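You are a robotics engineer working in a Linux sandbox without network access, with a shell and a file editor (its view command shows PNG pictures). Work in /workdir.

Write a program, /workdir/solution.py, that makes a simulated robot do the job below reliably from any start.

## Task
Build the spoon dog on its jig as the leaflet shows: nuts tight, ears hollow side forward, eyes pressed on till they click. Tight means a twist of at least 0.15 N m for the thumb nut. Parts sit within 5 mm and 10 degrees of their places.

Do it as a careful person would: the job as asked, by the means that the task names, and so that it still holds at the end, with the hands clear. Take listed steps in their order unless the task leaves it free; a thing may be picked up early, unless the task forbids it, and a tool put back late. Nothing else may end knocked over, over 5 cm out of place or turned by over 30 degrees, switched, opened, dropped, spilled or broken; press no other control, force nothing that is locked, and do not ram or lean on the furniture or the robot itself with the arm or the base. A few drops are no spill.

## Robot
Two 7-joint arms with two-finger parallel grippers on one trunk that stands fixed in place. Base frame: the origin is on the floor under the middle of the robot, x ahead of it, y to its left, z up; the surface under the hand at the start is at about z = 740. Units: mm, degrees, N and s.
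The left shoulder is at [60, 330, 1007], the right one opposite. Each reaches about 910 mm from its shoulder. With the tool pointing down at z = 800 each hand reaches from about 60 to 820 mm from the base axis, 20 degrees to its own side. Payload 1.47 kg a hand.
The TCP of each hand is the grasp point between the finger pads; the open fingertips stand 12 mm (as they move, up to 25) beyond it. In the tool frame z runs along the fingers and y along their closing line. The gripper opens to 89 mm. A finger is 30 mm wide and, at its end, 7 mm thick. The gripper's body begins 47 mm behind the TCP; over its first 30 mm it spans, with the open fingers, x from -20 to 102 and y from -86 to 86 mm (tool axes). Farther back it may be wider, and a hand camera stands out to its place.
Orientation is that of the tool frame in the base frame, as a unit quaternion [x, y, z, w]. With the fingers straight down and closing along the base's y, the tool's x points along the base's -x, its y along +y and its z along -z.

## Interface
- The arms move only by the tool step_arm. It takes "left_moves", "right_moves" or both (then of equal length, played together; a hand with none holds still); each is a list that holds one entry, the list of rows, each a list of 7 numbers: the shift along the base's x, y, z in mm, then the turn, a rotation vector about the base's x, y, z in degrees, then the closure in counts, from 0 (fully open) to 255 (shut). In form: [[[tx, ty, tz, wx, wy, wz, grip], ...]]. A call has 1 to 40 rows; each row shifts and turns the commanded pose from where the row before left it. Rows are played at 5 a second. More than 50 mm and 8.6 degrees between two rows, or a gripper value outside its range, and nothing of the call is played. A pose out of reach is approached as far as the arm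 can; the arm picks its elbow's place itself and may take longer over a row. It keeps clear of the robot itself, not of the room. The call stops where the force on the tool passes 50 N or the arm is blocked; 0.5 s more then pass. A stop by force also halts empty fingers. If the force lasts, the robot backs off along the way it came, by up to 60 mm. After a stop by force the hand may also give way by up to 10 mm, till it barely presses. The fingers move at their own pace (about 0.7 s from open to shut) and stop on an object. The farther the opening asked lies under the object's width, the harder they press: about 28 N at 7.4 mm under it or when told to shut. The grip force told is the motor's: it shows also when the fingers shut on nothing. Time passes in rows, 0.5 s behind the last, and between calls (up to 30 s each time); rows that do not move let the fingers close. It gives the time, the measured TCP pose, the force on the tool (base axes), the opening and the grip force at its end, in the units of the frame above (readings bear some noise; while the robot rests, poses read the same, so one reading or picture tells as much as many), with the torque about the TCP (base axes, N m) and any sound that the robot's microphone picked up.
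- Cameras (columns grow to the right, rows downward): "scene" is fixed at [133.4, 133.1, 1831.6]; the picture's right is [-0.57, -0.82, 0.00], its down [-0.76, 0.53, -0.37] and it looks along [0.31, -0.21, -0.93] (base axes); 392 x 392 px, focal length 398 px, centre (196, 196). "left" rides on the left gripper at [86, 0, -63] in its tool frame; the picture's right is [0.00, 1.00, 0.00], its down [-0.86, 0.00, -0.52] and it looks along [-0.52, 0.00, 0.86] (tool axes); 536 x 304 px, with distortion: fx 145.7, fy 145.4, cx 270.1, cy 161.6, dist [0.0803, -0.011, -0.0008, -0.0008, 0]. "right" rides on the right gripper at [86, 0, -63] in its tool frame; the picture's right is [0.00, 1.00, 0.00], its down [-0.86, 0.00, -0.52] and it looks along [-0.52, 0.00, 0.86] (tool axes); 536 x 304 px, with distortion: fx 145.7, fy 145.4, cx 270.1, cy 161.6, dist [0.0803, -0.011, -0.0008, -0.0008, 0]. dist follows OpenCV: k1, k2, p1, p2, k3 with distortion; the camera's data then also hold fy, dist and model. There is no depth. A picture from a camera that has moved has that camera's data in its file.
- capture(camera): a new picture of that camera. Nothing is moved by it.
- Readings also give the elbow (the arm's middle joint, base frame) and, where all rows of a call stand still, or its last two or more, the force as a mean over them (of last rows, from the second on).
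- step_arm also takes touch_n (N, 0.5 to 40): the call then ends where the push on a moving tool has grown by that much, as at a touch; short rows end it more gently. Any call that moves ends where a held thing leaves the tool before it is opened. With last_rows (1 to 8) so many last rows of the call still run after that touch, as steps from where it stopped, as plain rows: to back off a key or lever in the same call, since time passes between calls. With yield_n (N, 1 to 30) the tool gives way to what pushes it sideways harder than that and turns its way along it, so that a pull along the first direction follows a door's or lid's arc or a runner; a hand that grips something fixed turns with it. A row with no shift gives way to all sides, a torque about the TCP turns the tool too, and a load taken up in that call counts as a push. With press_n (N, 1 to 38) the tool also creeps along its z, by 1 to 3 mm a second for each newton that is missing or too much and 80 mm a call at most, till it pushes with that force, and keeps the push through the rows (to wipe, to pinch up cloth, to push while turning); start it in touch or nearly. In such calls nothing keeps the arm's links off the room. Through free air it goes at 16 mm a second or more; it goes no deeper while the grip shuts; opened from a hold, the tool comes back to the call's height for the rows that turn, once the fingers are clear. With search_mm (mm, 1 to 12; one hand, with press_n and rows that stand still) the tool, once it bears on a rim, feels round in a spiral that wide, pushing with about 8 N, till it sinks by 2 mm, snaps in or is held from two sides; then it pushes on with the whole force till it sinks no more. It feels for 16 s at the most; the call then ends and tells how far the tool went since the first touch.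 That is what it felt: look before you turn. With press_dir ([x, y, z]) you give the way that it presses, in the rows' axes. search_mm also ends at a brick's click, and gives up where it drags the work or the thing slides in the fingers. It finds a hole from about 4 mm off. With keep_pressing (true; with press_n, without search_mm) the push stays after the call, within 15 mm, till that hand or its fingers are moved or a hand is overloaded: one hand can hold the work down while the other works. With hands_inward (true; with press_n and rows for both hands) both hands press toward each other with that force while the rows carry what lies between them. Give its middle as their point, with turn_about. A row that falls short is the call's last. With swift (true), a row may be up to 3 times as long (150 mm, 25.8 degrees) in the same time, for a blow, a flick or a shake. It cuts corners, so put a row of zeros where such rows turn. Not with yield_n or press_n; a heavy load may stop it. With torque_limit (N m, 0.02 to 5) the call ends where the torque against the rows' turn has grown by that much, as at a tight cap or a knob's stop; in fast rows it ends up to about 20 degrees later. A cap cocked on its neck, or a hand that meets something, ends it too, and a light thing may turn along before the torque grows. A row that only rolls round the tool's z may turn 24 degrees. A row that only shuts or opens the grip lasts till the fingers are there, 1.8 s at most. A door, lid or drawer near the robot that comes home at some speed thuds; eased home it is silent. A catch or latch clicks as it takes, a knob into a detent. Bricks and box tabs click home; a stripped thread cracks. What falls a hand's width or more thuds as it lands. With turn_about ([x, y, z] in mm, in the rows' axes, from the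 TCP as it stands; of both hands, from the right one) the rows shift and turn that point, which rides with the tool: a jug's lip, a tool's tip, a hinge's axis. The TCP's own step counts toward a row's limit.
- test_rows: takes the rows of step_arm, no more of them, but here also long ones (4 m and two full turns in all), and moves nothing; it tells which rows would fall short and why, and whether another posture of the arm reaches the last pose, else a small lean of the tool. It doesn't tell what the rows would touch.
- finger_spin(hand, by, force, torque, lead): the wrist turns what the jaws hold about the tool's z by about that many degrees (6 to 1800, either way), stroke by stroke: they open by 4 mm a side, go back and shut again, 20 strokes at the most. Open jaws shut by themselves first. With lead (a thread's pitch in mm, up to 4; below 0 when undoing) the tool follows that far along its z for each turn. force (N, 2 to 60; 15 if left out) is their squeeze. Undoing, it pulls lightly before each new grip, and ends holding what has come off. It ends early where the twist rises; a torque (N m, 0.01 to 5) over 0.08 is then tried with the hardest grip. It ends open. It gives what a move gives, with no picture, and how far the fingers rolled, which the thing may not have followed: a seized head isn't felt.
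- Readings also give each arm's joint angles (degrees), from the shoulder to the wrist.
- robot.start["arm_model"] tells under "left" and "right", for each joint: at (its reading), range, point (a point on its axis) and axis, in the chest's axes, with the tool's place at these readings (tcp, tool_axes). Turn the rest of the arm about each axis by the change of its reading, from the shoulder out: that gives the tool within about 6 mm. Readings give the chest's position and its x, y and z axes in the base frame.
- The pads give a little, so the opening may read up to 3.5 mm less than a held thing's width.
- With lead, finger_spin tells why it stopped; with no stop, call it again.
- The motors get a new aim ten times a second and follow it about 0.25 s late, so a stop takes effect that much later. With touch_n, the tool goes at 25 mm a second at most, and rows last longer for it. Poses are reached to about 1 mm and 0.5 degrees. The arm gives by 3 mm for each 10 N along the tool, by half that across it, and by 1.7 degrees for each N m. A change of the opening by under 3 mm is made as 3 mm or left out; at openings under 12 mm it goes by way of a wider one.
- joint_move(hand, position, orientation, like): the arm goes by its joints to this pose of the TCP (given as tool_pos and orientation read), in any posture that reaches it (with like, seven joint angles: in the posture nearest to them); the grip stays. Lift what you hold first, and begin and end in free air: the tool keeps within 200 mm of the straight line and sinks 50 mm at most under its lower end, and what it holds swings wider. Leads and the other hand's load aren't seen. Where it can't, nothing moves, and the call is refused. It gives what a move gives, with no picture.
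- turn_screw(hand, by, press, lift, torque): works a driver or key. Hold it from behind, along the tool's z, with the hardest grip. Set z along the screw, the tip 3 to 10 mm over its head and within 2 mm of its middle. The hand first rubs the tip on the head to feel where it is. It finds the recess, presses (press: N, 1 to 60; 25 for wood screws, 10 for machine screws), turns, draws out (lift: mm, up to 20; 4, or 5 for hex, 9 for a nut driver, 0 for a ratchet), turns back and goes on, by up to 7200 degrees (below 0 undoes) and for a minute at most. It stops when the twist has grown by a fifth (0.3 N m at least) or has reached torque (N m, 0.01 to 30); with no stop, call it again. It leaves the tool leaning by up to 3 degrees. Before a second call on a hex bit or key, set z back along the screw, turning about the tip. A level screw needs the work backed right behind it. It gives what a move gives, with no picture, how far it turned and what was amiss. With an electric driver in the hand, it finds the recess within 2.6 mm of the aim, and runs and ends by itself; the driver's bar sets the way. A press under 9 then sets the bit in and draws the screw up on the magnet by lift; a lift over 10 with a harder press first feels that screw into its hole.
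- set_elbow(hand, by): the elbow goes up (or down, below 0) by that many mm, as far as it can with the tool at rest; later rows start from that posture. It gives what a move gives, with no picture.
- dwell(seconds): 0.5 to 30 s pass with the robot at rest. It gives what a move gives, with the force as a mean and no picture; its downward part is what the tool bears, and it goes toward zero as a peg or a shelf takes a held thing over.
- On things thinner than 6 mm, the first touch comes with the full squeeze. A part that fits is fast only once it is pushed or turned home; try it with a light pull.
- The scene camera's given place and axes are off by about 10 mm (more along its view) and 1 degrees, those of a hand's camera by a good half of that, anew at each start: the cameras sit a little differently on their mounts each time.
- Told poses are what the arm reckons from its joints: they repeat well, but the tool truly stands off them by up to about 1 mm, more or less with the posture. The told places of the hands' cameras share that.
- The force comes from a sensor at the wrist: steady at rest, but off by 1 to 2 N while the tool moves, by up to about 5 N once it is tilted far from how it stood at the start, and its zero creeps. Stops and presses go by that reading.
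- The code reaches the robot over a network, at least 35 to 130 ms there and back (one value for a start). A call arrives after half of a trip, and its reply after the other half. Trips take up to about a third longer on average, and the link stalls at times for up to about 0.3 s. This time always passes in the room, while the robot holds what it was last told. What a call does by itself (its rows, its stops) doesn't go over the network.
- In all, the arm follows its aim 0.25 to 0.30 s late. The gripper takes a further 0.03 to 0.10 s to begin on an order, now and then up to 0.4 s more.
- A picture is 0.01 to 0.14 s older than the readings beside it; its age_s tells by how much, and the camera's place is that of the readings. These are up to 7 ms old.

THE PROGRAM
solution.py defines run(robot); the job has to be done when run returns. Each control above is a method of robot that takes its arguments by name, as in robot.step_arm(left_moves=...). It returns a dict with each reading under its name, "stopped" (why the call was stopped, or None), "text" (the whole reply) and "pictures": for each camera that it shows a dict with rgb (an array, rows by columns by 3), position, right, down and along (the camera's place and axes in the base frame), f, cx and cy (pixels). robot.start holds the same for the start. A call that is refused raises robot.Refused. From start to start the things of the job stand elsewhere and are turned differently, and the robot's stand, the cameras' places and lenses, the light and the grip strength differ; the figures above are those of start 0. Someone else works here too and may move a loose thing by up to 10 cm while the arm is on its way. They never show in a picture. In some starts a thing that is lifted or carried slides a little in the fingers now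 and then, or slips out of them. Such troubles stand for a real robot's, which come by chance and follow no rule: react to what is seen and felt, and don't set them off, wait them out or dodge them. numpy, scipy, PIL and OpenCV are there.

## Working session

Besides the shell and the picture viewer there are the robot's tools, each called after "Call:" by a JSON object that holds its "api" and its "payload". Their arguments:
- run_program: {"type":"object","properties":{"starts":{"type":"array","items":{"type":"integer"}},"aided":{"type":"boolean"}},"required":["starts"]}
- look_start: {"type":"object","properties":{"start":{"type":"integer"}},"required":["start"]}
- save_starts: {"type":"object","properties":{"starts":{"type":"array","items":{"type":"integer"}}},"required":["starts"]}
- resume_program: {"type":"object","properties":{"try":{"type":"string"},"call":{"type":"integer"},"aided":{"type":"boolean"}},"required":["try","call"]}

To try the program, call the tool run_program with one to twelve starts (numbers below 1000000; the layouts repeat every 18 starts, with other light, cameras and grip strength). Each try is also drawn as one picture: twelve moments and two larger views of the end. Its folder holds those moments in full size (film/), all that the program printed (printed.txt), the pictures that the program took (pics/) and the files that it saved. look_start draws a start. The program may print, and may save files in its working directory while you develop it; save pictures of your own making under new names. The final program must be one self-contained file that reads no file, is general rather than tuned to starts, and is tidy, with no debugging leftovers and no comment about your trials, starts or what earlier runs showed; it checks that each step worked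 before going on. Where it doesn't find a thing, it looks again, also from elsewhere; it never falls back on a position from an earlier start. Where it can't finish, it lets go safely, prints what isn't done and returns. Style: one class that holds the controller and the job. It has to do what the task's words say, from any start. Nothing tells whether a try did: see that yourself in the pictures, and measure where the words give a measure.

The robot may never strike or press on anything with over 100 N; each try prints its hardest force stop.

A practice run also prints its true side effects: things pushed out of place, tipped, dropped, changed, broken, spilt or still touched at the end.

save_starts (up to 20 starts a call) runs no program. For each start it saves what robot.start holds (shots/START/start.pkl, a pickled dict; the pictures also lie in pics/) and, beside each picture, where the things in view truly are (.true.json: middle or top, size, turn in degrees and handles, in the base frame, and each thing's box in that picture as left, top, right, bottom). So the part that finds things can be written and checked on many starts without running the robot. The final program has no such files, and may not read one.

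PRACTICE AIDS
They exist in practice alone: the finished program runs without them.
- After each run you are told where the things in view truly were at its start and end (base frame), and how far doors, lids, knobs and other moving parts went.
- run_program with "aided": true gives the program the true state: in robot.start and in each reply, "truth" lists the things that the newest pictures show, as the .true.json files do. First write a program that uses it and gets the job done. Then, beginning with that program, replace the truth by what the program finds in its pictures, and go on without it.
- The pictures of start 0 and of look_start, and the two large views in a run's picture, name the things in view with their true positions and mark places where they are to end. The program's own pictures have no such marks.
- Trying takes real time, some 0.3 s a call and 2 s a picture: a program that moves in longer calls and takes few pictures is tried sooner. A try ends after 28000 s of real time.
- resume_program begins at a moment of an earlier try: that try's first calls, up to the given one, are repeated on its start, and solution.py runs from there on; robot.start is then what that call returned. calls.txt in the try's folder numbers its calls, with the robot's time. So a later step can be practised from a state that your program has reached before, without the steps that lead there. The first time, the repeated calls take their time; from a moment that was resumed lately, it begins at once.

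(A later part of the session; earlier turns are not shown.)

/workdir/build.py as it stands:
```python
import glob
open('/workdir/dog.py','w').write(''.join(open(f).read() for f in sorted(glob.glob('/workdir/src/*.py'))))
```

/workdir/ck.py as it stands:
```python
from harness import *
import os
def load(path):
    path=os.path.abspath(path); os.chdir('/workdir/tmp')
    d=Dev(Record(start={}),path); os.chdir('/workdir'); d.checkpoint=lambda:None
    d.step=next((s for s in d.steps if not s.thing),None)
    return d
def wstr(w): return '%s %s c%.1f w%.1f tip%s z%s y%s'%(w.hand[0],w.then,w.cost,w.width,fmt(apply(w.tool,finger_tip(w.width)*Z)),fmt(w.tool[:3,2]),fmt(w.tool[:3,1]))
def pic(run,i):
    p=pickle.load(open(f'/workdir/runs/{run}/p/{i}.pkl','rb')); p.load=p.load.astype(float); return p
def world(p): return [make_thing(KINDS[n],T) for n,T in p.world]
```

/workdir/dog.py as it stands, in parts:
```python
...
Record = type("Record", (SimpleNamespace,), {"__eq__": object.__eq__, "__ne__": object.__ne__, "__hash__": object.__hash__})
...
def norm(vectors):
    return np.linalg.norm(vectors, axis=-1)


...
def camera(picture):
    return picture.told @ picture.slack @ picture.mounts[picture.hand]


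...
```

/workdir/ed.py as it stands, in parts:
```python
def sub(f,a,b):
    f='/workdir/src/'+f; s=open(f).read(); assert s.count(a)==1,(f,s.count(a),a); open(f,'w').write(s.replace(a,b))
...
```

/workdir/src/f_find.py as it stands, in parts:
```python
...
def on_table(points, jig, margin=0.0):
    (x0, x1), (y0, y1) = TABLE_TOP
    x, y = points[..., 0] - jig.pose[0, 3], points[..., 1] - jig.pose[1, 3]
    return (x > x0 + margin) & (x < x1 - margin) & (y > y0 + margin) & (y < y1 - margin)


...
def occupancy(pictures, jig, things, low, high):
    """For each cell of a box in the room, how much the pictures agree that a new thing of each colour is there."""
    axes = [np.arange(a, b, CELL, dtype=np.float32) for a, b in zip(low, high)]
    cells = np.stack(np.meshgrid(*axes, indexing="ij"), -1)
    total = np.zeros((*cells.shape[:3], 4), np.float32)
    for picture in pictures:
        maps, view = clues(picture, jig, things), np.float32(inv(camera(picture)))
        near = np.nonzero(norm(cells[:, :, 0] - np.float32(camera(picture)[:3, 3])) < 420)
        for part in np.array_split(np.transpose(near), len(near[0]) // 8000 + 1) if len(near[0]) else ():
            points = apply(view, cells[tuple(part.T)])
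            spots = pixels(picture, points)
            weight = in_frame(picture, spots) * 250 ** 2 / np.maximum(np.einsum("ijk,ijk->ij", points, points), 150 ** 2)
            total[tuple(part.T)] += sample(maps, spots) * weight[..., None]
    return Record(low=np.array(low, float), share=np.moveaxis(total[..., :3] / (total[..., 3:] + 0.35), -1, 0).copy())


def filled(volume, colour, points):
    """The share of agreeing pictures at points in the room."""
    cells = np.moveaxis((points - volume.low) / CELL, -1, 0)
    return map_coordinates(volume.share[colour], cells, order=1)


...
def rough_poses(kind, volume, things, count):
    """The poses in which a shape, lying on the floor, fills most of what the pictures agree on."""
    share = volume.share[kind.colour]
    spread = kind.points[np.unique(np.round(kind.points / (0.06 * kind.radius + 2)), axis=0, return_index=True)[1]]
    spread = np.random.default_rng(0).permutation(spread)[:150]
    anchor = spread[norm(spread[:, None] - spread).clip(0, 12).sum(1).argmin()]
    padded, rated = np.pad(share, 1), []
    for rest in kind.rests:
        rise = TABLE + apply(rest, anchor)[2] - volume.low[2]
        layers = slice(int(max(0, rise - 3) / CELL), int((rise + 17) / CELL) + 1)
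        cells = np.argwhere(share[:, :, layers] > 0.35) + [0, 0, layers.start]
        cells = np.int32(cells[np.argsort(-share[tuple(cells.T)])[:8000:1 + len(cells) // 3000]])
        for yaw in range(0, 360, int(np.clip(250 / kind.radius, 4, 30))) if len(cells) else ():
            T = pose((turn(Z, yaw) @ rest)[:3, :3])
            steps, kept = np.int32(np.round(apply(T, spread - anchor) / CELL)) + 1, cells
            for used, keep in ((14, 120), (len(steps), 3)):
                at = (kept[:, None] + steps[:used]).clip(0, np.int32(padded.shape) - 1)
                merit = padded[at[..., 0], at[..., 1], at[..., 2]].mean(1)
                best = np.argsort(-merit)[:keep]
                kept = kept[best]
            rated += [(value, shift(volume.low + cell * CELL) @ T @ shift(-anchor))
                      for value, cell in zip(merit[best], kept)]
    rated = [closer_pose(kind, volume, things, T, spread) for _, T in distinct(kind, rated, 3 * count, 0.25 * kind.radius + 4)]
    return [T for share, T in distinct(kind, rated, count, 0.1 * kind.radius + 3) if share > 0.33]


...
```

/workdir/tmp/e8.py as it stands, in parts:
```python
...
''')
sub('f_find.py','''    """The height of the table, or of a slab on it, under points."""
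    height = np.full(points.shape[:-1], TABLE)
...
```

```bash
cd /workdir; cat src/d_models.py src/g_grasp.py
```

```text
# ---------------------------------------------------------------- the things

TABLE = 740.0
TABLE_TOP = ((-258.0, 335.0), (-488.0, 462.0))  # from the jig, in the base's axes
TALLEST_PART = 112.0
PLATE = ((-121.1, 147.2), (-64.5, 64.5))
FOOT_MARKS = [(x, y) for x in (-35.1, 75.0) for y in (-31.0, 31.0)]
SHOULDER, HIP, NECK = 0.0, 100.0, -54.0
POST_TOP = 87.4
STEEL, BRASS, BLACK = range(3)  # copper counts as brass
SPINS = [turn(Z, degrees) for degrees in range(0, 360, 15)]


def resting_poses(points, likes, leaning):
    """The poses in which a shape may come to lie on the plane z = 0: upright, then the lowest first."""
    hull = ConvexHull(points)
    corners, ups = points[hull.simplices] - points.mean(0), -hull.equations[:, :3]
    heights, facets = -(ups * corners[:, 0]).sum(1), np.arange(len(ups))
    shares = -(np.linalg.pinv(corners.transpose(0, 2, 1)) @ ups[..., None])[..., 0]
    onto = np.where(shares.min(1) > -1e-6, facets, hull.neighbors[facets, shares.argmin(1)])
    for _ in range(10):
        onto = onto[onto]
    chance = np.abs(np.linalg.det(corners)) / norm(corners.mean(1)) ** 3
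    chosen = [Z]
    for facet in sorted(set(onto), key=lambda facet: heights[facet]):
        like = likes[:, :3, :3] @ ups[facet]
        if angle(like[:, None], np.array(chosen)).min() > 13 \
                and chance[angle(like[:, None], ups[onto]).min(0) < 13].sum() > 0.02 * chance.sum():
            chosen.append(ups[facet])
    turns = [pose(Rotation.align_vectors(Z, up)[0].as_matrix()) for up in chosen[:7]] + list(leaning)
    return [shift(0, 0, -apply(T, points)[:, 2].min()) @ T for T in turns]


def make_kind(name, mesh, spacing=2.5, slab=None, grips=(), likes=(np.eye(4),), colour=STEEL, leaning=()):
    """What all things of one shape share. A slab is the extent of a level top that things may stand on;
    `likes` are the poses in which the shape looks the same."""
    points, likes = scatter(mesh, spacing), np.array(likes)
    middle = (points.min(0) + points.max(0)) / 2
    radius = np.sqrt(((points - middle) ** 2).sum(1).mean())
    return Record(name=name, mesh=mesh, points=points[points[:, 2] > 1] if slab else points, middle=middle,
                  radius=radius, slab=slab, grips=grips, likes=likes, colour=colour,
                  rests=resting_poses(points, likes, leaning) if grips else [])


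def make_thing(kind, T):
    return Record(**vars(kind), kind=kind, pose=T.copy(), placed=False, racked=False, score=0.5, misses=0)


def middle_of(thing):
    return apply(thing.pose, thing.middle)


def grip(start, end, closing, width, cost=0.0):
    """A line midway between two faces that the pads can close on."""
    return Record(line=np.linspace(start, end, 9), closing=unit(closing), width=width, cost=cost)


def chamfered_ring(outer, inner, z, chamfer=0.7):
    return lathe([(inner, z[0]), (outer, z[0]), (outer, z[1]), (inner + 2 * chamfer, z[1]), (inner, z[1] - chamfer)],
                 closed=True)


def chamfered_socket(outer, inner, z, x=0.0, y=0.0, chamfer=0.8):
    mouth = np.add(inner, 2 * chamfer)
    return block([(*inner, z[0]), (*outer, z[0]), (*outer, z[1]), (*mouth, z[1]), (*inner, z[1] - chamfer)], x, y, True)


def jig_kind():
    marks = [paint(circle(48) * [35.1, 19.6, 0] + [x, y, 0]) for x, y in FOOT_MARKS]
    posts = [tube(14.9, 9.0, (0, POST_TOP), x) for x in (SHOULDER, HIP)] + [lathe([(11.8, 0), (11.8, 118.0)], -97.0)]
    guides = [lathe([(9, 0), (9, 3), (3, 7)], x, y) for x in (-31, 79) for y in (-58, 58)]
    guides += [block([(12, 18, 0), (12, 18, 3), (8, 13, 7)], x) for x in (-31, 79)]
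    tabs = [box(ends, (-11, 11), (-12, -8)) for ends in ((-139, -121.3), (147.4, 165))]
    return make_kind("jig", join(box(*PLATE, (-12, 0)), *marks, *posts, *guides, *tabs), 3.0, PLATE)


def leaflet_kind():
    side = np.array([[-2, 0, 0], [158, 0, 256], [200, 0, 0]])
    return make_kind("leaflet", loft([side - 211 * Y, side + 211 * Y]), 9.0)


def spoon_board_kind():
    top = ((-137.0, 137.0), (-140.0, 140.0))
    rests = [box((63, 75), (-6, 6), (0, 16)), box((1.5, 10.5), (-12, 12), (0, 16)), box((0, 44), (-101, -89), (0, 20)),
             tube(15, 8, (0, 12), -1, 95), tube(15, 8, (0, 12), 99, 95), lathe([(10, 0), (10, 45)], -96, 95)]
    return make_kind("spoon board", join(box(*top, (-10, 0)), *rests), 3.0, top)


def fittings_board_kind():
    top = ((-130.0, 130.0), (-60.0, 60.0))
    rests = [socket((6, 9.5), (4, 7.5), (0, 11), x, 30) for x in (-100, -50, 0)]
    rests += [box((x - 2.5, x + 2.5), (19, 41), (0, 6)) for x in (60, 105)]
    return make_kind("fittings board", join(box(*top, (-10, 0)), *rests), 2.5, top)


def spine_kind():
    neck = [(-47.6, 0, 36.6, 6.5), (-40.8, 0, 31.1, 4.3), (-35.5, 0, 17.3, 4.1), (-32.1, 0, 12.3, 4.0),
            (-24.2, 0, 5.7, 3.9), (-17.3, 0, 3.1, 4.4), (-5.9, 0, 3.0, 5.6)]
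    back = [(6, 0, 2.7, 6.5), (28, 0, 1.4, 7.6), (50, 0, 0.9, 8.8), (73, 0, 1.5, 10.8), (95, 0, 2.9, 12.7),
            (128.2, 0, 3.2, 10.1)]
    stud = [(6.4, -9.9), (7.9, -9.1), (7.9, 0), (18, 0), (18, 6), (5.8, 6), (5.8, 25.3), (5.6, 36), (3.6, 37)]
    mesh = join(moved(shift(-95.3, 0, 42) @ turn(X, 180), bowl(70.8, 41.0, 11.4)), strip(neck, 2.6), strip(back, 2.4),
                lathe(stud, SHOULDER), lathe(stud, HIP), lathe([(17, 36), (17, 42)], NECK),
                block([(6.1, 6.1, 42), (6.1, 6.1, 56.7)], NECK), lathe([(5.6, 56.7), (5.6, 66.2), (3.6, 67.2)], NECK),
                chamfered_socket((6.5, 10.1), (3.7, 8.2), (5, 17.7), 122.0))
    grips = [grip((x - 12, 0, 1.2), (x + 12, 0, 1.2), way, width, cost + far)
             for x, across, far in ((28, 9.5, 0.5), (50, 11.1, 2.0), (72, 12.8, 4.5))
             for way, width, cost in ((Y, across, 1.8), (Z, 3.0, 0.0))]
    grips += [grip((x, 0, 8), (x, 0, 24), way, 5.8, cost) for x, cost in ((SHOULDER, 0.5), (HIP, 8.0)) for way in (X, Y)]
    grips += [grip((NECK, 0, 44), (NECK, 0, 56), way, 6.1, 2.0) for way in (X, Y)]
    grips += [grip((-96, 0, 41.5), (-82, 0, 41.5), Y, 41.0, 7.0)]
    return make_kind("spine", mesh, grips=grips, leaning=[turn(X, roll) for roll in (-95, -55, -30, 30, 55, 95)])


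def leg_kind(hind, left):
    top = 110.0 if left else 102.0
    if hind:
        stem = [(10, 30.8, 1.8, 5.3), (23.3, 28.3, 22.8, 4.4), (7.6, 25.2, 50.5, 6.8), (-9.9, 22.5, 73.9, 11.4),
                (-0.9, 20.5, 93.3, 13.5), (0.1, 19.6, top - 0.4, 11.3)]
    else:
        stem = [(-1.9, 30.6, 2.4, 6.0), (5.7, 29.6, 11.2, 3.7), (2.7, 25.4, 48.5, 6.3), (0, 20.7, 90.5, 13.4),
                (0.1, 19.7, top - 0.4, 10.9)]
    foot = -24.6 if hind else -35.0
    mesh = join(moved(shift(foot, 31, 0), bowl(69.6, 40.0, 10.0)), strip(stem, 2.0),
                chamfered_ring(15.7, 6.9, (top - 8, top)), box((-2, 2), (7.5, 14.8), (top - 6.7, top - 1.1)))
    side = np.array([1, -1 if left else 1, 1])
    grips = [grip((0, 0, top - 7.5), (0, 0, top - 0.5), turn(Z, degrees)[:3, 0], 15.7, abs(degrees) / 40)
             for degrees in range(-45, 46, 15)]
    lower, upper = (np.array(stem[at][:3]) * side for at in ((1, 3) if hind else (2, 3)))
    for share in (0.35, 0.7):
        ends = [lower + (upper - lower) * (share + off) for off in (-0.15, 0.15)]
        grips.append(grip(*ends, np.cross(upper - lower, Y), 2.4, 2.5))
    grips.append(grip(upper - 5 * Z, upper + 5 * Z, X, 13.4, 4.5))
    grips.append(grip((-6, 0, top - 4), (6, 0, top - 4), Z, 8.0, 2.0))
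    grips.append(grip(side * (foot, 31, 1), side * (foot + 12, 31, 1), Y, 40.0, 4.0))
    name = f"{'left' if left else 'right'} {'hind' if hind else 'front'} leg"
    return make_kind(name, moved(np.diag([*side, 1.0]), mesh), grips=grips)


def spacer_kind():
    mesh = lathe([(7.8, 0), (18.2, 0), (18.2, 6), (7.8, 6), (7, 5.5), (7, 0.5)], closed=True)
    likes = SPINS + [spin @ shift(0, 0, 6) @ turn(X, 180) for spin in SPINS]
    return make_kind("spacer", mesh, 1.5, grips=[grip((0, 0, 0.5), (0, 0, 5.5), X, 18.0)], likes=likes)


def nut_kind():
    mesh = lathe([(7, 0), (13.9, 0), (13.9, 9), (23.2, 9), (23.2, 17), (21.1, 18), (7, 18)], closed=True)
    grips = [grip((0, 0, 9.5), (0, 0, 17), X, 23.0), grip((0, 0, 0.5), (0, 0, 8.5), X, 14.0, 0.5)]
    return make_kind("nut", mesh, 1.8, grips=grips, likes=SPINS, colour=BRASS)


def tail_kind():
    stations = [(0, 0, 0, 6.0), (0.2, 0, 16, 6.0), (1.7, 0, 25.3, 4.2), (9.3, 0, 36.1, 5.3), (14.9, 0, 44.2, 7.1),
                (20.6, 0, 54.5, 11.4), (23.7, 0, 63.2, 13.6), (24.7, 0, 73.5, 13.7), (23.7, 0, 83.6, 6.1)]
    grips = [grip((24.2, 0, 65), (24.2, 0, 81), X, 2.6), grip((23.7, 0, 63), (24.7, 0, 74), Y, 13.7, 1.0),
             grip((0, 0, 4), (0, 0, 18), X, 2.2, 2.0), grip((7, 0, 33), (17, 0, 48), (0.82, 0, -0.57), 2.4, 2.0),
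             grip((0, 0, 2), (0, 0, 15), Y, 6.0, 2.5)]
    return make_kind("tail", strip(stations, 2.0), 1.8, grips=grips)


def tongue_kind():
    mesh = join(moved(shift(-96.7, 0, 3.7) @ turn(X, 180), bowl(35.6, 21.9, 5.0)),
                chamfered_socket((12.7, 12.7), (6.8, 6.8), (0, 6.8)),
                strip([(-81, 0, 2.5, 4.8), (-45, 0, 1.9, 4.8), (-6, 0, 1.2, 5.4)], 1.8))
    grips = [grip((-5.5, 0, 2), (5.5, 0, 5), Y, 12.7), grip((0, -5, 3.4), (0, 5, 3.4), Z, 6.8, 2.0)]
    grips += [grip((x - 10, 0, 1.8), (x + 10, 0, 1.8), way, width, cost)
              for x, cost in ((-25, 3.2), (-60, 4.0)) for way, width in ((Y, 5.0), (Z, 2.0))]
    return make_kind("tongue", mesh, 1.8, grips=grips, colour=BRASS)


EYE_PINS = [(-47.5, side * 8.4, 7.7) for side in (-1, 1)]
EAR_SOCKETS = [(-25.8, side * 15.3, 16.2) for side in (-1, 1)]


def skull_kind():
    pins = [lathe([(7.9, 2), (7.9, z), (3.9, z), (3.9, 11.5), (2.5, 12.2)], x, y) for x, y, z in EYE_PINS]
    sockets = [chamfered_socket((6.2, 10.1), (3.8, 8.0), (-3.4, z), x, y, 0.9) for x, y, z in EAR_SOCKETS]
    mesh = join(moved(shift(-43.5, 0, -4.7), bowl(71.3, 42.6, 11.8)), *pins, *sockets,
                chamfered_socket((12.7, 12.7), (6.9, 6.9), (0, 8.1)), box((-17.5, -6.3), (-3.2, 3.2), (2.0, 4.4)),
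                lathe([(5, -3), (9.6, -0.7), (9.6, 2.9), (3.9, 5.5)], -76.2))
    grips = [grip((-4, 0, 1.5), (5.5, 0, 6.5), Y, 12.7), grip((-52, 0, -4), (-36, 0, -4), Y, 42.6, 2.5),
             grip((0, -5, 4), (0, 5, 4), Z, 8.1, 2.0)]
    return make_kind("skull", mesh, 2.0, grips=grips)


def eye_kind():
    dome = [(11.6 * np.cos(rise), 7.2 + 5.9 * np.sin(rise)) for rise in np.radians([0, 20, 40, 60, 80])]
    return make_kind("eye", lathe([(11.5, 0), *dome]), 1.3, grips=[grip((0, 0, 1), (0, 0, 7.5), X, 11.6)], likes=SPINS,
                     colour=BLACK)


def ear_kind():
    mesh = join(moved(shift(-1.6, 0, 36.1) @ turn(Y, 90), bowl(41.8, 25.8, 7.2, wall=0.8)),
                box((-1.1, 1.1), (-3.1, 3.1), (0, 17.1)))
    grips = [grip((1.9, 0, 33), (1.9, 0, 43), X, 7.0), grip((-1.2, 0, 29), (-1.2, 0, 37), Y, 26.0, 2.0),
             grip((0, 0, 2), (0, 0, 13), X, 2.2, 3.0), grip((0, 0, 1), (0, 0, 12), Y, 6.2, 2.5)]
    return make_kind("ear", mesh, 1.6, grips=grips)


JIG, LEAFLET, SPOON_BOARD, FITTINGS_BOARD = jig_kind(), leaflet_kind(), spoon_board_kind(), fittings_board_kind()
SPINE, SPACER, NUT, TAIL, TONGUE = spine_kind(), spacer_kind(), nut_kind(), tail_kind(), tongue_kind()
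SKULL, EYE, EAR = skull_kind(), eye_kind(), ear_kind()
LEGS = {(hind, left): leg_kind(hind, left) for left in (False, True) for hind in (False, True)}
STEADY = (NUT, EYE, SPACER, *LEGS.values())  # the parts that stand upright on a broad base

# Where the boards' rests hold their parts, and how these may lean there.
RACKS = [(SPOON_BOARD, TONGUE, shift(70, 0, 16), [-0.5]), (SPOON_BOARD, SKULL, shift(65.5, -95, 23), [0])]
RACKS += [(FITTINGS_BOARD, kind, shift(x, 30, 2.4), [6, 0, -6]) for kind, x in ((TAIL, -0.5), (EAR, -50.3), (EAR, -100.3))]
RACKS += [(FITTINGS_BOARD, SPACER, shift(x, 30, 6.3), [0]) for x in (60, 105)]


# ---------------------------------------------------------------- grasps and the leaflet's steps

NUT_TORQUE, PITCH = 0.25, 1.0
MOST_MISSES = 4  # after so many mishaps with one hold, the thing is put down as it is


def opening(width):
    """The gap with which the fingers come to a thing and leave it."""
    return round(max(width + 8, 14))


def thinned(points, spacing):
    cells = np.int64(np.floor(points / spacing)) @ [1 << 40, 1 << 20, 1]
    return points[np.unique(cells, return_index=True)[1]]


def around(points, place):
    """The points near a place, the sparser the farther off they are."""
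    far = norm(points - place)
    return np.concatenate([points[far < 45], thinned(points[(far >= 45) & (far < 90)], 5.0),
                           thinned(points[(far >= 90) & (far < 420)], 11.0)])


def grasps_at(site, flips):
    """Tool poses that put the pads on a grip site, and how poor a hold each gives."""
    centre, tools, costs = site.line.mean(0), [], []
    level = X if abs(site.closing[2]) > 0.99 else unit(np.cross(site.closing, Z))
    for closing, degrees in itertools.product((site.closing, -site.closing)[:flips], range(0, 360, 15)):
        way = turn(closing, degrees)[:3, :3] @ level
        axes = np.column_stack([np.cross(closing, way), closing, way])
        x, _, z = ((site.line - centre) @ axes).T
        tips = np.unique(np.round(z.max() * np.array([0.3, 0.7, 1, 1, 1, 1]) + [0, 0, 0.5, 3, 6, 12]))
        for tip, side in itertools.product(tips, (0, -7, 7, -11.5, 11.5, -17, 17)):
            inset = np.minimum(15 - np.abs(x - side), tip - z)
            if (inset > 0.3).mean() > 0.45:
                tools.append(pose(axes, centre) @ shift(side, 0, tip - finger_tip(site.width)))
                costs.append(site.cost + 3 * (inset <= 0.3).mean() + (side / 16) ** 2 + tip / 30
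                             + (max(0, 5 - inset[inset > 0.3].mean()) / 2.5) ** 2)
    return np.array(tools), np.array(costs)


def usable(kind, site, tools, cost, low=False):
    """Those of the grasps on a site in which nothing but the pads touches the thing."""
    points = around(kind.points, site.line.mean(0))
    clear = hand_clearance(tools, site.width + 4, points, 2.0)
    tools, cost = tools[clear > 0.9], (cost + 1.5 * (2 - clear))[clear > 0.9]
    free = np.min([hand_clearance(tools @ shift(0, 0, -back), opening(site.width), points, 2.0)
                   for back in (0, 12, 26)], 0) > 1.5
    return Record(tool=tools[free], cost=cost[free], width=np.full(free.sum(), site.width),
                  centre=np.tile(site.line.mean(0), (free.sum(), 1)), low=np.full(free.sum(), low))


def together(records):
    return Record(**{key: np.concatenate([getattr(each, key) for each in records]) for key in vars(records[0])})


@functools.lru_cache(maxsize=None)
def grasps_of(kind):
    """The grasps of a kind, in its own axes."""
    return together([usable(kind, site, *grasps_at(site, 1 if len(kind.likes) > 1 else 2)) for site in kind.grips])


def over_floor(tool, width, things):
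    """The tool pose next to this one with the fingers straight down and their tips just over the floor."""
    tips = apply(tool, np.array([(x, y * (opening(width) / 2 + 7), finger_tip(width)) for x in (-15, 15) for y in (-1, 1)]))
    height = floor_under(tips, things).max() + 0.45 + max(finger_tip(width), finger_tip(opening(width)))
    return shift(*tips.mean(0)[:2], height) @ turn(Z, heading(tool)) @ turn(X, 180)


def low_grasps(thing, things):
    """More grasps for a thing where it lies flat: with the fingertips on the floor."""
    for site in thing.grips:
        closing, line = thing.pose[:3, :3] @ site.closing, apply(thing.pose, site.line)
        if len(thing.likes) == 1 and abs(closing[2]) < 0.3 and (line[:, 2] - floor_under(line, things)).mean() < 6:
            start = shift(line.mean(0)) @ turn(Z, np.degrees(np.arctan2(closing[1], closing[0])) + 90) @ turn(X, 180)
            sides = np.repeat([0, -7, 7, -11.5, 11.5], 2)
            tools = [over_floor(start @ turn(Z, 180 * number) @ shift(side, 0, 0), site.width, things)
                     for number, side in enumerate(sides)]
            if (apply(inv(tools[0]), line)[:, 2] < finger_tip(site.width) + 0.2).mean() > 0.6:
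                yield usable(thing.kind, site, inv(thing.pose) @ np.array(tools), site.cost + 2 + (sides / 16) ** 2, True)


def rough_grasps(thing, things):
    """More grasps for a thing where it lies, across any part that the fingers can straddle. It may turn in them."""
    points = apply(thing.pose, thinned(thing.points, 2.5))
    leans = [np.eye(4)] + [turn(Z, yaw) @ turn(Y, lean) @ turn(Z, -yaw) for lean in (22, 44) for yaw in range(0, 360, 60)]
    turns = np.array([lean @ turn(Z, yaw) @ turn(X, 180) for lean in leans for yaw in range(0, 360, 20)])
    corners = np.array([(x, y, finger_tip(10)) for x in (-15, 15) for y in (-14, 14)])
    for spot in thinned(points, 8 + thing.radius / 8):
        tools = shift(spot) @ turns @ shift(0, 0, 5 - finger_tip(10))
        tips = apply(tools, corners)
        tools[:, 2, 3] += np.maximum(0, 1.2 + floor_under(tips, things) - tips[..., 2]).max(1)
        x, y, z = np.moveaxis(apply(inv(tools), points[norm(points - spot) < 60]), -1, 0)
        between = (np.abs(x) < 16) & (np.abs(y) < 30) & (z < finger_tip(10))
        held = (between & (np.abs(x) < 12) & (z < finger_tip(10) - 1.5)).sum(1) > 5
        low, high = np.where(between, y, 30).min(1), np.where(between, y, -30).max(1)
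        tools[:, :3, 3] += tools[:, :3, 1] * (low + high)[:, None] / 2
        for width in (6, 12, 20, 28):
            fits = held & (high - low <= width) & (high - low > width - 8)
            if fits.any():
                site = Record(line=apply(inv(thing.pose), spot[None]), width=width)
                cost = 5 + width / 6 + norm(spot - points.mean(0)) / 30
                yield usable(thing.kind, site, inv(thing.pose) @ tools[fits], np.full(fits.sum(), cost))


def usual_rests(thing):
    """The poses in which a thing is best set down. One with a round foot may lean, as it rights itself."""
    if thing.kind in (NUT, EYE) and thing.pose[2, 2] < 0.9:
        leans = (15, 30) if thing.kind is EYE else (15,)
        return [np.eye(4)] + [shift(0, 0, lean / 10) @ turn(X, lean) @ spin for lean in leans for spin in SPINS[::3]]
    return thing.rests[:1] if thing.kind in STEADY else thing.rests[1:3]


def along_axis(grasps):
    """Which grasps hold a nut by its knurl so that the wrist's roll turns it."""
    return (grasps.tool[:, 2, 2] < -0.997) & (norm(grasps.centre[:, :2] - apply(grasps.tool, 22 * Z[None])[:, 0, :2]) < 3) \
        & (grasps.width > 20)


def likeliest_hole(tries, play, reach):
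    """Where, within reach, a hole with that much play most likely is, after tries (x, y, height) that came down
    on its rim."""
    if not len(tries):
        return np.zeros(2)
    spots = np.stack(np.meshgrid(*[np.linspace(-reach, reach, 31)] * 2), -1).reshape(-1, 2)
    far = norm(spots[:, None] - tries[:, :2])
    rim = tries[:, 2] - 0.6 * far.clip(None, play + 1.8)
    cost = 0.5 * (norm(spots) / (1.0 + play)) ** 2 + 0.5 * len(tries) * rim.var(1) / 0.5 ** 2
    return spots[(cost - np.log(1.02 - np.exp(-0.5 * (far / play) ** 4)).sum(1)).argmin()]


def make_step(name, kind, support, seat, entry, play, finish="rest"):
    """A part's seat on its support, how far it goes from where the two first overlap, and by how much it may
    miss the way in. Within `inside` of its seat it has surely found that way."""
    return Record(name=name, kind=kind, support=support, seat=shift(seat), entry=entry, play=play, finish=finish,
                  inside=7.5 if finish == "screw" else entry - 3.8, thing=None, fast=False)


def leaflet_steps():
    studs = (("shoulder", SHOULDER), ("hip", HIP))
    steps = [make_step("spine", SPINE, JIG, (0, 0, POST_TOP), 10.0, 0.8)]
    steps += [make_step(kind.name, kind, SPINE, (HIP if hind else SHOULDER, 0, -POST_TOP), 22.5 if left else 30.5, 1.3)
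              for (hind, left), kind in LEGS.items()]
    steps += [make_step(f"{name} spacer", SPACER, SPINE, (x, 0, 22.4), 14.6, 1.3) for name, x in studs]
    steps += [make_step(f"{name} nut", NUT, SPINE, (x, 0, 28.4), 8.6, 1.2, "screw") for name, x in studs]
    steps += [make_step("tail", TAIL, SPINE, (122, 0, 5.7), 12.0, 0.8),
              make_step("tongue", TONGUE, SPINE, (NECK, 0, 42), 25.2, 1.3),
              make_step("skull", SKULL, SPINE, (NECK, 0, 48.8), 18.4, 1.3),
              make_step("neck nut", NUT, SPINE, (NECK, 0, 56.9), 10.3, 1.2, "screw")]
    steps += [make_step(f"{side} eye", EYE, SKULL, pin, 4.0, 0.6, "click") for side, pin in zip(HANDS, EYE_PINS)]
    steps += [make_step(f"{side} ear", EAR, SKULL, (x, y, z - 12), 12.0, 0.8) for side, (x, y, z) in zip(HANDS, EAR_SOCKETS)]
    return steps
```

```bash
cd /workdir; cat src/e_fit.py; cat harness.py
```

```text
# ---------------------------------------------------------------- pictures

MOUNT = pose(np.column_stack([Y, [-0.8563, 0, -0.5165], [-0.5165, 0, 0.8563]]), [86.0, 0.0, -63.3])
TOOL_DOUBT = np.array([0.5] * 3 + [np.radians(0.1)] * 3)
PROFILE_STEP = 0.5


def make_picture(shot, hand, gap, mounts):
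    """A hand camera's picture. `mounts` holds each camera's true pose on its tool, `slack` the tool's
    true pose in the told one."""
    axes = Rotation.from_matrix(np.column_stack([shot["right"], shot["down"], shot["along"]])).as_matrix()
    rgb = np.ascontiguousarray(shot["rgb"])
    soft = cv2.GaussianBlur(rgb.astype(np.float32), (0, 0), 0.7)
    grain = float(np.median(norm(soft[::3, 2::3][:, :170] - soft[::3, :-2:3][:, :170]))) / 2
    return Record(hand=hand, rgb=rgb, grain=grain, gap=gap, mounts=mounts, slack=np.eye(4), load=np.zeros((0, 3, 3)),
                  told=pose(axes, shot["position"]) @ inv(MOUNT), focal=np.array([shot["f"], shot["fy"]]),
                  centre=np.array([shot["cx"], shot["cy"]]) - 0.5, dist=np.array(shot["dist"], float))


def camera(picture):
    return picture.told @ picture.slack @ picture.mounts[picture.hand]


def pixels(picture, points):
    """Where points in the camera's axes show in its picture; far outside it where they can't."""
    depth = np.maximum(points[..., 2], 1e-3)
    x, y = points[..., 0] / depth, points[..., 1] / depth
    out = x * x + y * y
    unseen = (out > 4.5) | (depth < 15)
    out = np.minimum(out, 4.5)
    k1, k2, p1, p2 = picture.dist[:4].tolist()
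    radial = 1 + out * (k1 + k2 * out)
    spots = np.stack([x * radial + 2 * p1 * x * y + p2 * (out + 2 * x * x),
                      y * radial + 2 * p2 * x * y + p1 * (out + 2 * y * y)], -1)
    spots *= picture.focal
    spots += picture.centre
    spots[unseen] = -1000
    return spots


def project(picture, points):
    return pixels(picture, apply(inv(camera(picture)), points))


def in_frame(picture, spots, border=0):
    height, width = picture.rgb.shape[:2]
    x, y = spots[..., 0], spots[..., 1]
    return (x >= border) & (y >= border) & (x <= width - 1 - border) & (y <= height - 1 - border)


def rays(picture, spots):
    """The directions, in the base frame, in which the camera looks through these pixels."""
    (fx, fy), (cx, cy) = picture.focal, picture.centre
    matrix = np.array([[fx, 0, cx], [0, fy, cy], [0, 0, 1]])
    flat = cv2.undistortPoints(np.asarray(spots, float).reshape(-1, 1, 2), matrix, picture.dist)[:, 0]
    return unit(np.column_stack([flat, np.ones(len(flat))])) @ camera(picture)[:3, :3].T


def sample(image, spots, how=cv2.INTER_LINEAR):
    spots = np.asarray(spots, np.float32)
    return cv2.remap(image, spots[..., 0], spots[..., 1], how, borderMode=cv2.BORDER_REPLICATE)


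def hidden(points, faces):
    """Which points lie behind any of the triangles, all given in a camera's axes."""
    behind = np.zeros(len(points), bool)
    normal = np.cross(faces[:, 1] - faces[:, 0], faces[:, 2] - faces[:, 0])
    level = (normal * faces[:, 0]).sum(1)
    front = (level < 0) & (faces[..., 2].min(1) > 5)
    if not len(points) or not front.any():
        return behind
    faces, normal, level = faces[front], normal[front], level[front]
    corners, flat = faces[..., :2] / faces[..., 2:], points[:, :2] / points[:, 2:]
    low, high = corners.min(1), corners.max(1)
    for group in np.array_split(np.arange(len(points)), len(points) // 150 + 1):
        spots = flat[group]
        near = np.flatnonzero(((low <= spots.max(0)) & (high >= spots.min(0))).all(1))
        i, j = np.nonzero((spots[:, :1] >= low[near, 0]) & (spots[:, :1] <= high[near, 0])
                          & (spots[:, 1:] >= low[near, 1]) & (spots[:, 1:] <= high[near, 1]))
        i, j = group[i], near[j]
        a = corners[j] - flat[i, None]
        b = np.roll(a, -1, 1)
        covered = (a[..., 0] * b[..., 1] - a[..., 1] * b[..., 0] <= 0).all(1)
        behind[i[covered & ((normal[j] * points[i]).sum(1) < level[j])]] = True
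    return behind


def outline(picture, mesh, T, spacing=2.0):
    """Points along the edges of a mesh that face a camera, in the camera's axes."""
    seen = inv(camera(picture)) @ T
    facing = (mesh.sides * (inv(seen)[:3, 3] - mesh.edges[:, :1])).sum(2) > 0
    rim = facing[:, 0] != facing[:, 1]
    crease = facing.all(1) & (((mesh.sides[:, 0] * mesh.sides[:, 1]).sum(1) < 0.75) | mesh.painted)
    chosen = np.flatnonzero(rim | crease)
    ends = apply(seen, mesh.edges[chosen])
    length = norm(np.diff(unit(ends), axis=1))[:, 0] * picture.focal[0] / spacing
    stops = np.arange(0.5, length.sum())
    edge = np.searchsorted(np.cumsum(length), stops)
    share = ((np.cumsum(length)[edge] - stops) / length[edge])[:, None]
    points = ends[edge, 0] * share + ends[edge, 1] * (1 - share)
    keep = in_frame(picture, pixels(picture, points), 2)
    edge = edge[keep]
    return Record(points=points[keep], along=unit(ends[edge, 1] - ends[edge, 0]), share=share[keep],
                  outward=unit(mesh.sides[chosen[edge]].sum(1)) @ seen[:3, :3].T, edge=chosen[edge],
                  rim=rim[chosen[edge]], painted=mesh.painted[chosen[edge]])


def some(record, keep):
    return Record(**{key: value[keep] for key, value in vars(record).items()})


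def edge_marks(picture, marks, reach):
    """Adds to points on a model's edges the picture's edges within reach (pixels) across them."""
    spots = pixels(picture, marks.points)
    slope = np.stack([pixels(picture, marks.points + 0.01 * axis) - spots for axis in (X, Y, Z)], 1) / 0.01
    along = unit((marks.along[..., None] * slope).sum(1))
    across = along[:, ::-1] * [1, -1]
    marks.gain = (slope * across[:, None]).sum(2)
    steps = np.arange(-reach - 2, reach + 2.01, PROFILE_STEP)
    line = spots[:, None] + across[:, None] * steps[:, None]
    image = picture.rgb.astype(np.float32)
    left, middle, right = (cv2.GaussianBlur(sample(image, line + along[:, None] * side, cv2.INTER_CUBIC), (5, 1), 1.0)
                           for side in (-1, 0, 1))
    colour = (left + middle + right) / 3
    rise = norm(colour[:, 4:-2] - colour[:, 2:-4])
    slant = norm(right - left)[:, 3:-3] / 2
    light = colour.sum(2)
    ridge = (light[:, 3:-3] - np.maximum(light[:, 6:], light[:, :-6])).clip(0) / 3
    line_height = (2 * light[:, 3:-3] - light[:, 6:] - light[:, :-6]).clip(0)
    height = np.where(marks.painted[:, None], line_height, rise)
    strength = np.where(marks.painted[:, None], ridge, (rise - slant).clip(0))[:, 1:-1] ** 2
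    before, top, after = height[:, :-2], height[:, 1:-1], height[:, 2:]
    peak = (top > before) & (top >= after)
    marks.offset = steps[4:-4] + PROFILE_STEP * peak * (before - after) / (2 * (before + after - 2 * top) - 1e-6)
    marks.strength = peak * strength / (strength + (2.5 * picture.grain + 2) ** 2)
    return marks


def observe(picture, body, faces, reach, spacing=2.0):
    """The marks of a body's edges that the triangles (in the camera's axes) don't hide."""
    marks = outline(picture, body.mesh, body.pose, spacing)
    marks = some(marks, ~hidden(marks.points + 0.2 * marks.outward, faces))
    return edge_marks(picture, marks, reach) if len(marks.points) else None


def screens(picture, bodies, pads=True):
    """The triangles of the bodies and of the camera's own fingers and their load, in the camera's axes."""
    view = inv(camera(picture))
    faces = [apply(view @ body.pose, body.mesh.faces) for body in bodies]
    riding = np.concatenate([finger_screen(picture.gap, pads), picture.load])
    return np.concatenate(faces + [apply(inv(picture.mounts[picture.hand]), riding)])


def leverage(marks, frame):
    """How far marks move across their edges for a small shift and turn of this frame."""
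    gain = marks.gain @ frame[:3, :3]
    return np.hstack([gain, np.cross(apply(inv(frame), marks.points), gain)])


def agreement(marks, moves=0.0, width=0.8):
    """For each mark, how well a picture edge lies where the mark is moved to (0 to 1)."""
    miss = (marks.offset - np.reshape(moves, (-1, 1))) / width
    return marks.strength * np.exp(-0.5 * miss * miss)


def best_guess(found, jacobian, doubt):
    """Searches the changes that `doubt` allows for the one that puts most marks on picture edges."""
    chance = np.random.default_rng(0)
    scaled = (jacobian * doubt / PROFILE_STEP).astype(np.float32)
    peaks = np.pad(found.strength, ((0, 0), (1, 1))).astype(np.float32)
    rows = np.arange(len(peaks)) * peaks.shape[1]
    typical = np.sqrt((scaled ** 2).sum(1).mean())
    guesses = np.zeros((1, len(doubt)))
    for spread, count in ((1.0, 700), (0.4, 400), (0.2, 300), (0.1, 200)):
        blur = max(1.3, 0.3 * spread * typical)
        table = np.minimum(cv2.GaussianBlur(peaks, (2 * int(2 * blur) + 1, 1), blur) * blur * 2.5, 1)
        table[:, [0, -1]] = table.mean()
        fresh = guesses[chance.integers(len(guesses), size=count)] + spread * chance.normal(size=(count, len(doubt)))
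        guesses = np.vstack([guesses, fresh])
        at = (guesses.astype(np.float32) @ scaled.T + peaks.shape[1] / 2).clip(0, peaks.shape[1] - 1).astype(int)
        merit = table.ravel()[at + rows].mean(1) - 0.002 * (guesses ** 2).sum(1)
        guesses = guesses[np.argsort(-merit)[:8]]
    return guesses[0] * doubt


def settle(found, jacobian, doubt, drift, step, widths):
    """The change that brings marks onto their nearest picture edges, weighed against `doubt`."""
    for width in widths:
        match = agreement(found, jacobian @ step, width)
        total = match.sum(1) + 1e-9
        weight = 2.0 * found.weight * total / (total + 0.25) / width
        aim = (match * found.offset).sum(1) / total
        firmness = (jacobian.T * weight) @ jacobian + np.diag(doubt ** -2.0)
        step = np.linalg.solve(firmness, jacobian.T @ (weight * aim) - drift / doubt ** 2)
    return step


def pooled(groups):
    return Record(offset=np.concatenate([marks.offset for marks in groups]),
                  strength=np.concatenate([marks.strength for marks in groups]),
                  weight=np.concatenate([np.where(marks.rim | marks.painted, 1.0, 0.5) for marks in groups]))


def fit(pictures, body, doubt, others=(), axes=None, rounds=3, search=True):
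    """Moves a body onto its edges in the pictures. `doubt` is how far off it may be, as shifts and turns
    (degrees) in `axes`, a pose that stands at the body's middle unless it is given. Returns the share of
    its edges that the pictures bear out."""
    axes = shift(apply(body.pose, body.middle)) if axes is None else axes
    doubt = np.concatenate([doubt[:3], np.radians(doubt[3:])])
    drift, score, body.marks = np.zeros(6), 0.0, 0
    others = [each for each in others if each is not body and norm(middle_of(each) - middle_of(body)) < 110 + 1.7 * (each.radius + body.radius)]
    for turn_number in range(rounds if pictures else 0):
        wide = search and turn_number == 0
        swing = 2 * (doubt[:3].max() + doubt[3:].max() * body.radius) if wide else 0
        nearest = min(norm(camera(picture)[:3, 3] - axes[:3, 3]) for picture in pictures)
        reach = int(np.clip(swing * 170 / nearest, 3, 16))
        groups = [(picture, observe(picture, body, screens(picture, [body, *others]), reach)) for picture in pictures]
        groups = [(picture, marks) for picture, marks in groups if marks is not None]
        if not groups:
            return 0.0
        found = pooled([marks for _, marks in groups])
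        body.marks = len(found.weight)
        jacobian = np.vstack([leverage(marks, inv(camera(picture)) @ axes) for picture, marks in groups])
        step = best_guess(found, jacobian, doubt) if wide else np.zeros(6)
        step = settle(found, jacobian, doubt, drift, step, (1.2, 1.0, 0.8, 0.7, 0.6, 0.6))
        body.pose = axes @ twist(step) @ inv(axes) @ body.pose
        axes, drift = axes @ shift(step[:3]), drift + step
        score = (agreement(found, jacobian @ step).max(1) * found.weight).sum() / (found.weight.sum() + 5)
    return float(score)


def climb(merit, doubt, count=1500, rounds=6):
    """The best of ever closer random guesses about zero; `merit` rates a stack of them."""
    chance = np.random.default_rng(0)
    best = np.zeros((1, len(doubt)))
    for spread in 0.55 ** np.arange(rounds):
        fresh = best[chance.integers(len(best), size=count)] + spread * doubt * chance.normal(size=(count, len(doubt)))
        best = np.vstack([best, fresh])
        best = best[np.argsort(-merit(best))[:10]]
    return best[0]


def mount_by_fingers(pictures):
    """A camera's rough pose on its tool, from the dark shape that its fingers keep in all pictures."""
    picture = pictures[0]
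    light = np.max([each.rgb.max(2) for each in pictures], 0).astype(np.float32)
    light = np.log(cv2.GaussianBlur(light, (0, 0), 1.0).clip(10, 110))
    fingers = Record(mesh=finger_mesh(picture.gap), pose=picture.told)
    marks = outline(picture, fingers.mesh, fingers.pose)
    faces = screens(picture, [fingers], pads=False)
    outward = unit(np.cross(marks.along, marks.points))
    outward *= np.sign((outward * marks.outward).sum(1))[:, None]
    outer, inner = marks.points + 1.5 * outward, marks.points - 1.5 * outward
    free = marks.rim & ~hidden(3 * outer, faces)

    def merit(shifts):
        return (sample(light, pixels(picture, outer[free] - shifts[:, None]))
                - sample(light, pixels(picture, inner[free] - shifts[:, None]))).mean(1)

    return picture.mounts[picture.hand] @ shift(climb(merit, np.array([7.0, 7.0, 11.0])))


def calibrate(pictures, jig, jig_doubt):
    """Fits a camera's pose on its tool and the jig's pose to pictures of the jig and the fingers."""
    mounts, hand = pictures[0].mounts, pictures[0].hand
    jig_doubt = np.concatenate([jig_doubt[:3], np.radians(jig_doubt[3:])])
    doubt = np.concatenate([[3, 3, 3], np.radians([1, 1, 1]), jig_doubt, np.tile(TOOL_DOUBT, len(pictures))])
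    drift, score = np.zeros(len(doubt)), 0.0
    for reach in (12, 6, 3, 3):
        groups, blocks = [], []
        for number, picture in enumerate(pictures):
            fingers = Record(mesh=finger_mesh(picture.gap), pose=picture.told @ picture.slack)
            for body in (jig, fingers):
                marks = observe(picture, body, screens(picture, [jig, fingers], pads=False), reach, 3.0)
                if marks is None:
                    continue
                gains = np.zeros((len(marks.points), len(pictures) + 2, 6))
                gains[:, 0] = -leverage(marks, np.eye(4))
                if body is jig:
                    gains[:, 1] = leverage(marks, inv(camera(picture)) @ jig.pose)
                    gains[:, 2 + number] = -leverage(marks, inv(mounts[hand]))
                groups.append(marks)
                blocks.append(gains.reshape(len(gains), -1))
        found, jacobian, step = pooled(groups), np.vstack(blocks), np.zeros(len(doubt))
        if reach > 3:
            step[:12] = best_guess(found, jacobian[:, :12], doubt[:12] * reach / 16)
        step = settle(found, jacobian, doubt, drift, step, (1.5, 1.2, 1.0, 0.8, 0.7, 0.6, 0.6))
        drift += step
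        mounts[hand] = mounts[hand] @ twist(step[:6])
        jig.pose = jig.pose @ twist(step[6:12])
        for picture, change in zip(pictures, step[12:].reshape(-1, 6)):
            picture.slack = picture.slack @ twist(change)
        score = agreement(found, jacobian @ step).max(1).mean()
    return float(score)
import sys,pickle,time,traceback,os
sys.path.insert(0,'/workdir')
from dog import *
np.set_printoptions(precision=1,suppress=True,linewidth=200)
KINDS={k.name:k for k in (JIG,LEAFLET,SPOON_BOARD,FITTINGS_BOARD,SPINE,*LEGS.values(),NUT,EYE,SPACER,TAIL,TONGUE,SKULL,EAR)}
def fmt(x):
    if isinstance(x,(float,np.floating)): return '%.2f'%x
    if isinstance(x,np.ndarray): return '['+' '.join('%.1f'%v if abs(v)<100 else '%.0f'%v for v in x.ravel())+']'
    if isinstance(x,(list,tuple)): return '('+' '.join(fmt(v) for v in x)+')'
    return str(x)
class Dev(SpoonDog):
    def __init__(s,robot,resume=None):
        s.log=open('log.txt','w',buffering=1); s.pics=[]; s.tag=''; s.n=0; s.np=0; s.start=robot.start; s.resumed=bool(resume); s.last=False
        if resume:
            c=pickle.load(open(resume,'rb')); now=dict(robot.start); robot.start={**c['start'],**now}; s.start=robot.start
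        super().__init__(robot)
        if resume:
            s.n=c['n']; s.mounts.update(c['mounts']); s.grip=c['grip']; s.unexplored=0.0; s.readings={**c['readings'],**now}
            for name,extra in c['things']:
                t=make_thing(KINDS[name],np.eye(4)); vars(t).update(extra); s.things.append(t)
            s.jig=s.things[0]
            for h,i in c['held'].items(): s.held[h]=None if i is None else s.things[i]
            for st,i in zip(s.steps,c['done']): st.thing=None if i is None else s.things[i]; st.fast=i is not None
    def checkpoint(s):
        ix=lambda t:s.things.index(t) if t in s.things else None
        pickle.dump(dict(n=s.n,start={k:v for k,v in s.start.items() if k in('arm_model','chest position')},mounts=s.mounts,grip=s.grip,
          readings={k:v for k,v in s.readings.items() if k not in('pictures',)},
          things=[(t.name,{k:v for k,v in vars(t).items() if k not in vars(t.kind) and k!='kind'}) for t in s.things],
          held={h:ix(t) for h,t in s.held.items()},done=[ix(st.thing) for st in s.steps]),open(f'c{s.n}.pkl','wb'))
    def note(s,*w):
        if w[0]=="route" and w[2]<=24 and w[3]!="none": return
        print('[%d t%.0f c%.0f p%d]'%(s.n,s.readings['clock'],time.process_time(),s.np),*[fmt(x) for x in w],file=s.log)
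    def call(s,control,**a):
        s.n+=1
        r=super().call(control,**a)
        s.truth=r.get('truth')
        if r.get('stopped') and 'touch_n' not in a: s.note('stopped',control,r['stopped'])
        if 'left_tool_pos' in r or 'right_tool_pos' in r:
            with open('calls.log','a') as f: print(s.n,control,{k:v for k,v in a.items() if not k.endswith('_moves')},repr(r.get('text'))[:1500],file=f)
        return r
    def picture(s,hand):
        p=super().picture(hand); q=Record(**vars(p)); q.n=s.n; q.truth=s.truth; q.tag=s.tag; q.world=[(t.name,t.pose.copy()) for t in s.things]; q.load=q.load.astype(np.float16)
        q.held={h:(t.name,t.in_hand.copy()) for h,t in s.held.items() if t}
        os.makedirs('p',exist_ok=True); pickle.dump(q,open(f'p/{s.np}.pkl','wb')); s.np+=1; return p
    def do(s,step):
        if s.resumed and step.thing and step.fast and not s.last: return
        s.checkpoint(); s.note('=====',step.name); s.tag=step.name
        return super().do(step)
    def prepare(s):
        if not s.resumed: super().prepare()
    def last_look(s):
        s.last=True; s.checkpoint(); s.note('===== last look'); super().last_look()
    def measure_hold(s,hand,*a):
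        r=super().measure_hold(hand,*a); s.versus(s.held[hand]); return r
    def look_closely(s,thing):
        super().look_closely(thing); s.versus(thing)
    def versus(s,t):
        tr=[x for x in (s.truth or []) if t.name.split()[-1] in x['name'] and 'board' not in x['name']] if isinstance(s.truth,list) else []
        if tr:
            x=min(tr,key=lambda x:norm(middle_of(t)-x['centre'])); s.note('   truth',middle_of(t)-x['centre'],'tilt',angle(t.pose[:3,2],Z),x.get('tilt'))
    def plan(s,things,step):
        s.checkpoint()
        return super().plan(things,step)
    def mount(s,step,way):
        s.checkpoint(); s.note('--- mount')
        return super().mount(step,way)
def guarded(d,f):
    try: f(d)
    except Exception: print(traceback.format_exc()[-160:]); d.note(traceback.format_exc())
    import resource; d.note('END',resource.getrusage(resource.RUSAGE_SELF).ru_maxrss//1024,'MB')
```

```bash
cd /workdir; cat tmp/q4.py; python3 -c "import black" ; python3 -c "import pyflakes"; python3 -c "import pycodestyle"; python3 --version; awk 'length>120' dog.py | grep -v self.note | wc -l; awk 'length>120' dog.py | grep -v self.note | awk '{print length}' | sort -n | tail -5; cat ed.py
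```

```text
from ck import *
import glob
run='028_start21'
d=load(sorted(glob.glob(f'runs/{run}/c*.pkl'),key=lambda f:int(f.split('/c')[-1][:-4]))[-1])
d.things=[t for t in d.things if t.kind is not SPINE]; d.held={h:None for h in HANDS}; d.note=lambda *w:print(*[fmt(x) for x in w])
for a,b in ((30,34),(30,46)):
    pics=[pic(run,i) for i in range(a,b)]
    t=time.time(); r=d.take_stock(pics,0.4); print([(x.name,fmt(x.score),fmt(middle_of(x))) for x in r],time.time()-t)
    if d.find(SPINE): break
s=d.find(SPINE)
if s: print(wstr(d.plan([s],d.steps[0])))
Python 3.13.15
37
132
133
144
150
162
def sub(f,a,b):
    f='/workdir/src/'+f; s=open(f).read(); assert s.count(a)==1,(f,s.count(a),a); open(f,'w').write(s.replace(a,b))
def between(f,a,b,new):
    f='/workdir/src/'+f; s=open(f).read(); i=s.index(a); j=s.index(b,i+1) if b else len(s); open(f,'w').write(s[:i]+new+s[j:])Traceback (most recent call last):
  File "<string>", line 1, in <module>
    import black
ModuleNotFoundError: No module named 'black'
Traceback (most recent call last):
  File "<string>", line 1, in <module>
    import pyflakes
ModuleNotFoundError: No module named 'pyflakes'
Traceback (most recent call last):
  File "<string>", line 1, in <module>
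    import pycodestyle
ModuleNotFoundError: No module named 'pycodestyle'
```

```bash
cd /workdir; export OPENBLAS_NUM_THREADS=1 OMP_NUM_THREADS=1
cat > tmp/e9.py <<'E'
from ed import *
sub('f_find.py','''    return Record(low=np.array(low, float), share=np.moveaxis(total[..., :3] / (total[..., 3:] + 0.35), -1, 0).copy())
''','''    total[~on_table(cells, jig, 3), :3] += 0.3 * 0.35  # beyond the edge nothing can be told, and a thing may overhang
    return Record(low=np.array(low, float), share=np.moveaxis(total[..., :3] / (total[..., 3:] + 0.35), -1, 0).copy())
''')
sub('f_find.py','map_coordinates(volume.share[colour], cells, order=1)','map_coordinates(volume.share[colour], cells, order=1, mode="nearest")')
sub('f_find.py','padded, rated = np.pad(share, 1), []','padded, rated = np.pad(share, 1, mode="edge"), []')
E
./py tmp/e9.py; python3 build.py; ./py tmp/q4.py; grep -i -A3 "spine" runs/028_start21/printed.txt | head -20; ls runs/028_start21 | grep -v "^c[0-9]"
```

```text
board spoon board 0.99 0.50 0.56
absent eye 0.05 0.65
found ()
found ()
[('spine', '0.04', '[348 112 755]'), ('spine', '-0.04', '[324 120 767]'), ('spine', '-0.10', '[342 92.5 773]'), ('spine', '-0.10', '[349 71.3 764]'), ('spine', '-0.11', '[334 112 769]'), ('spine', '-0.12', '[341 96.6 763]'), ('eye', '0.33', '[449 53.9 749]'), ('eye', '0.29', '[444 54.0 747]'), ('eye', '0.22', '[366 83.8 747]'), ('eye', '0.13', '[391 399 747]'), ('eye', '0.11', '[624 89.8 758]'), ('eye', '0.09', '[550 -10.2 747]'), ('eye', '0.03', '[446 237 747]')] 9.378291130065918
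board spoon board 0.94 0.61 0.67
board fittings board 0.36 0.52 0.64
found ()
found ()
[('spine', '-0.05', '[350 115 758]'), ('spine', '-0.08', '[325 119 768]'), ('spine', '-0.09', '[339 93.0 772]'), ('spine', '-0.13', '[347 80.9 766]'), ('eye', '0.32', '[449 52.9 748]'), ('eye', '0.28', '[444 54.6 747]'), ('eye', '0.20', '[775 -131 747]'), ('eye', '0.19', '[637 -49.6 747]'), ('eye', '0.19', '[773 -130 746]'), ('eye', '0.12', '[933 -132 747]'), ('eye', '-0.06', '[677 -45.3 758]')] 15.790616035461426
Stopped: the spine can't be mounted: no spine is to be seen.
Not done: spine, right front leg, right hind leg, left front leg, left hind leg, shoulder spacer, hip spacer, shoulder nut, hip nut, tail, tongue, skull, neck nut, left eye, right eye, left ear, right ear.
calls.log
calls.txt
film
film.png
log.txt
p
pics
printed.txt
solution.py
```

```bash
cd /workdir; export OPENBLAS_NUM_THREADS=1 OMP_NUM_THREADS=1
cat > tmp/q5.py <<'E'
from ck import *
import dev
run='028_start21'
ps=[pic(run,i) for i in range(30,46)]
for p in ps[:4]:
    print([ (x['name'],x['centre'],x.get('tilt'),x.get('size')) for x in p.truth if 'spine' in x['name'] or 'jig' in x['name'] or 'eye0' in x['name']])
good=sorted(ps,key=lambda p:norm(camera(p)[:3,3]-[330,110,760]))[:2]
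im=np.vstack([cv2.resize(p.rgb,None,fx=1.6,fy=1.6) for p in good])
cv2.imwrite('tmp/v.png',im[...,::-1])
print(good[0].world[0])
E
./py tmp/q5.py
```

```text
[('spoon spine', [361.0, 129.0, 743.0], 91, [259.0, 41.0, 77.0])]
[('spoon spine', [361.0, 129.0, 743.0], 91, [259.0, 41.0, 77.0])]
[('spoon spine', [361.0, 129.0, 743.0], 91, [259.0, 41.0, 77.0])]
[('spoon spine', [361.0, 129.0, 743.0], 91, [259.0, 41.0, 77.0])]
('jig', array([[  0.  ,   1.  ,   0.  , 619.83],
       [ -1.  ,   0.  ,   0.  , 103.34],
       [  0.  ,  -0.  ,   1.  , 751.  ],
       [  0.  ,   0.  ,   0.  ,   1.  ]]))
```

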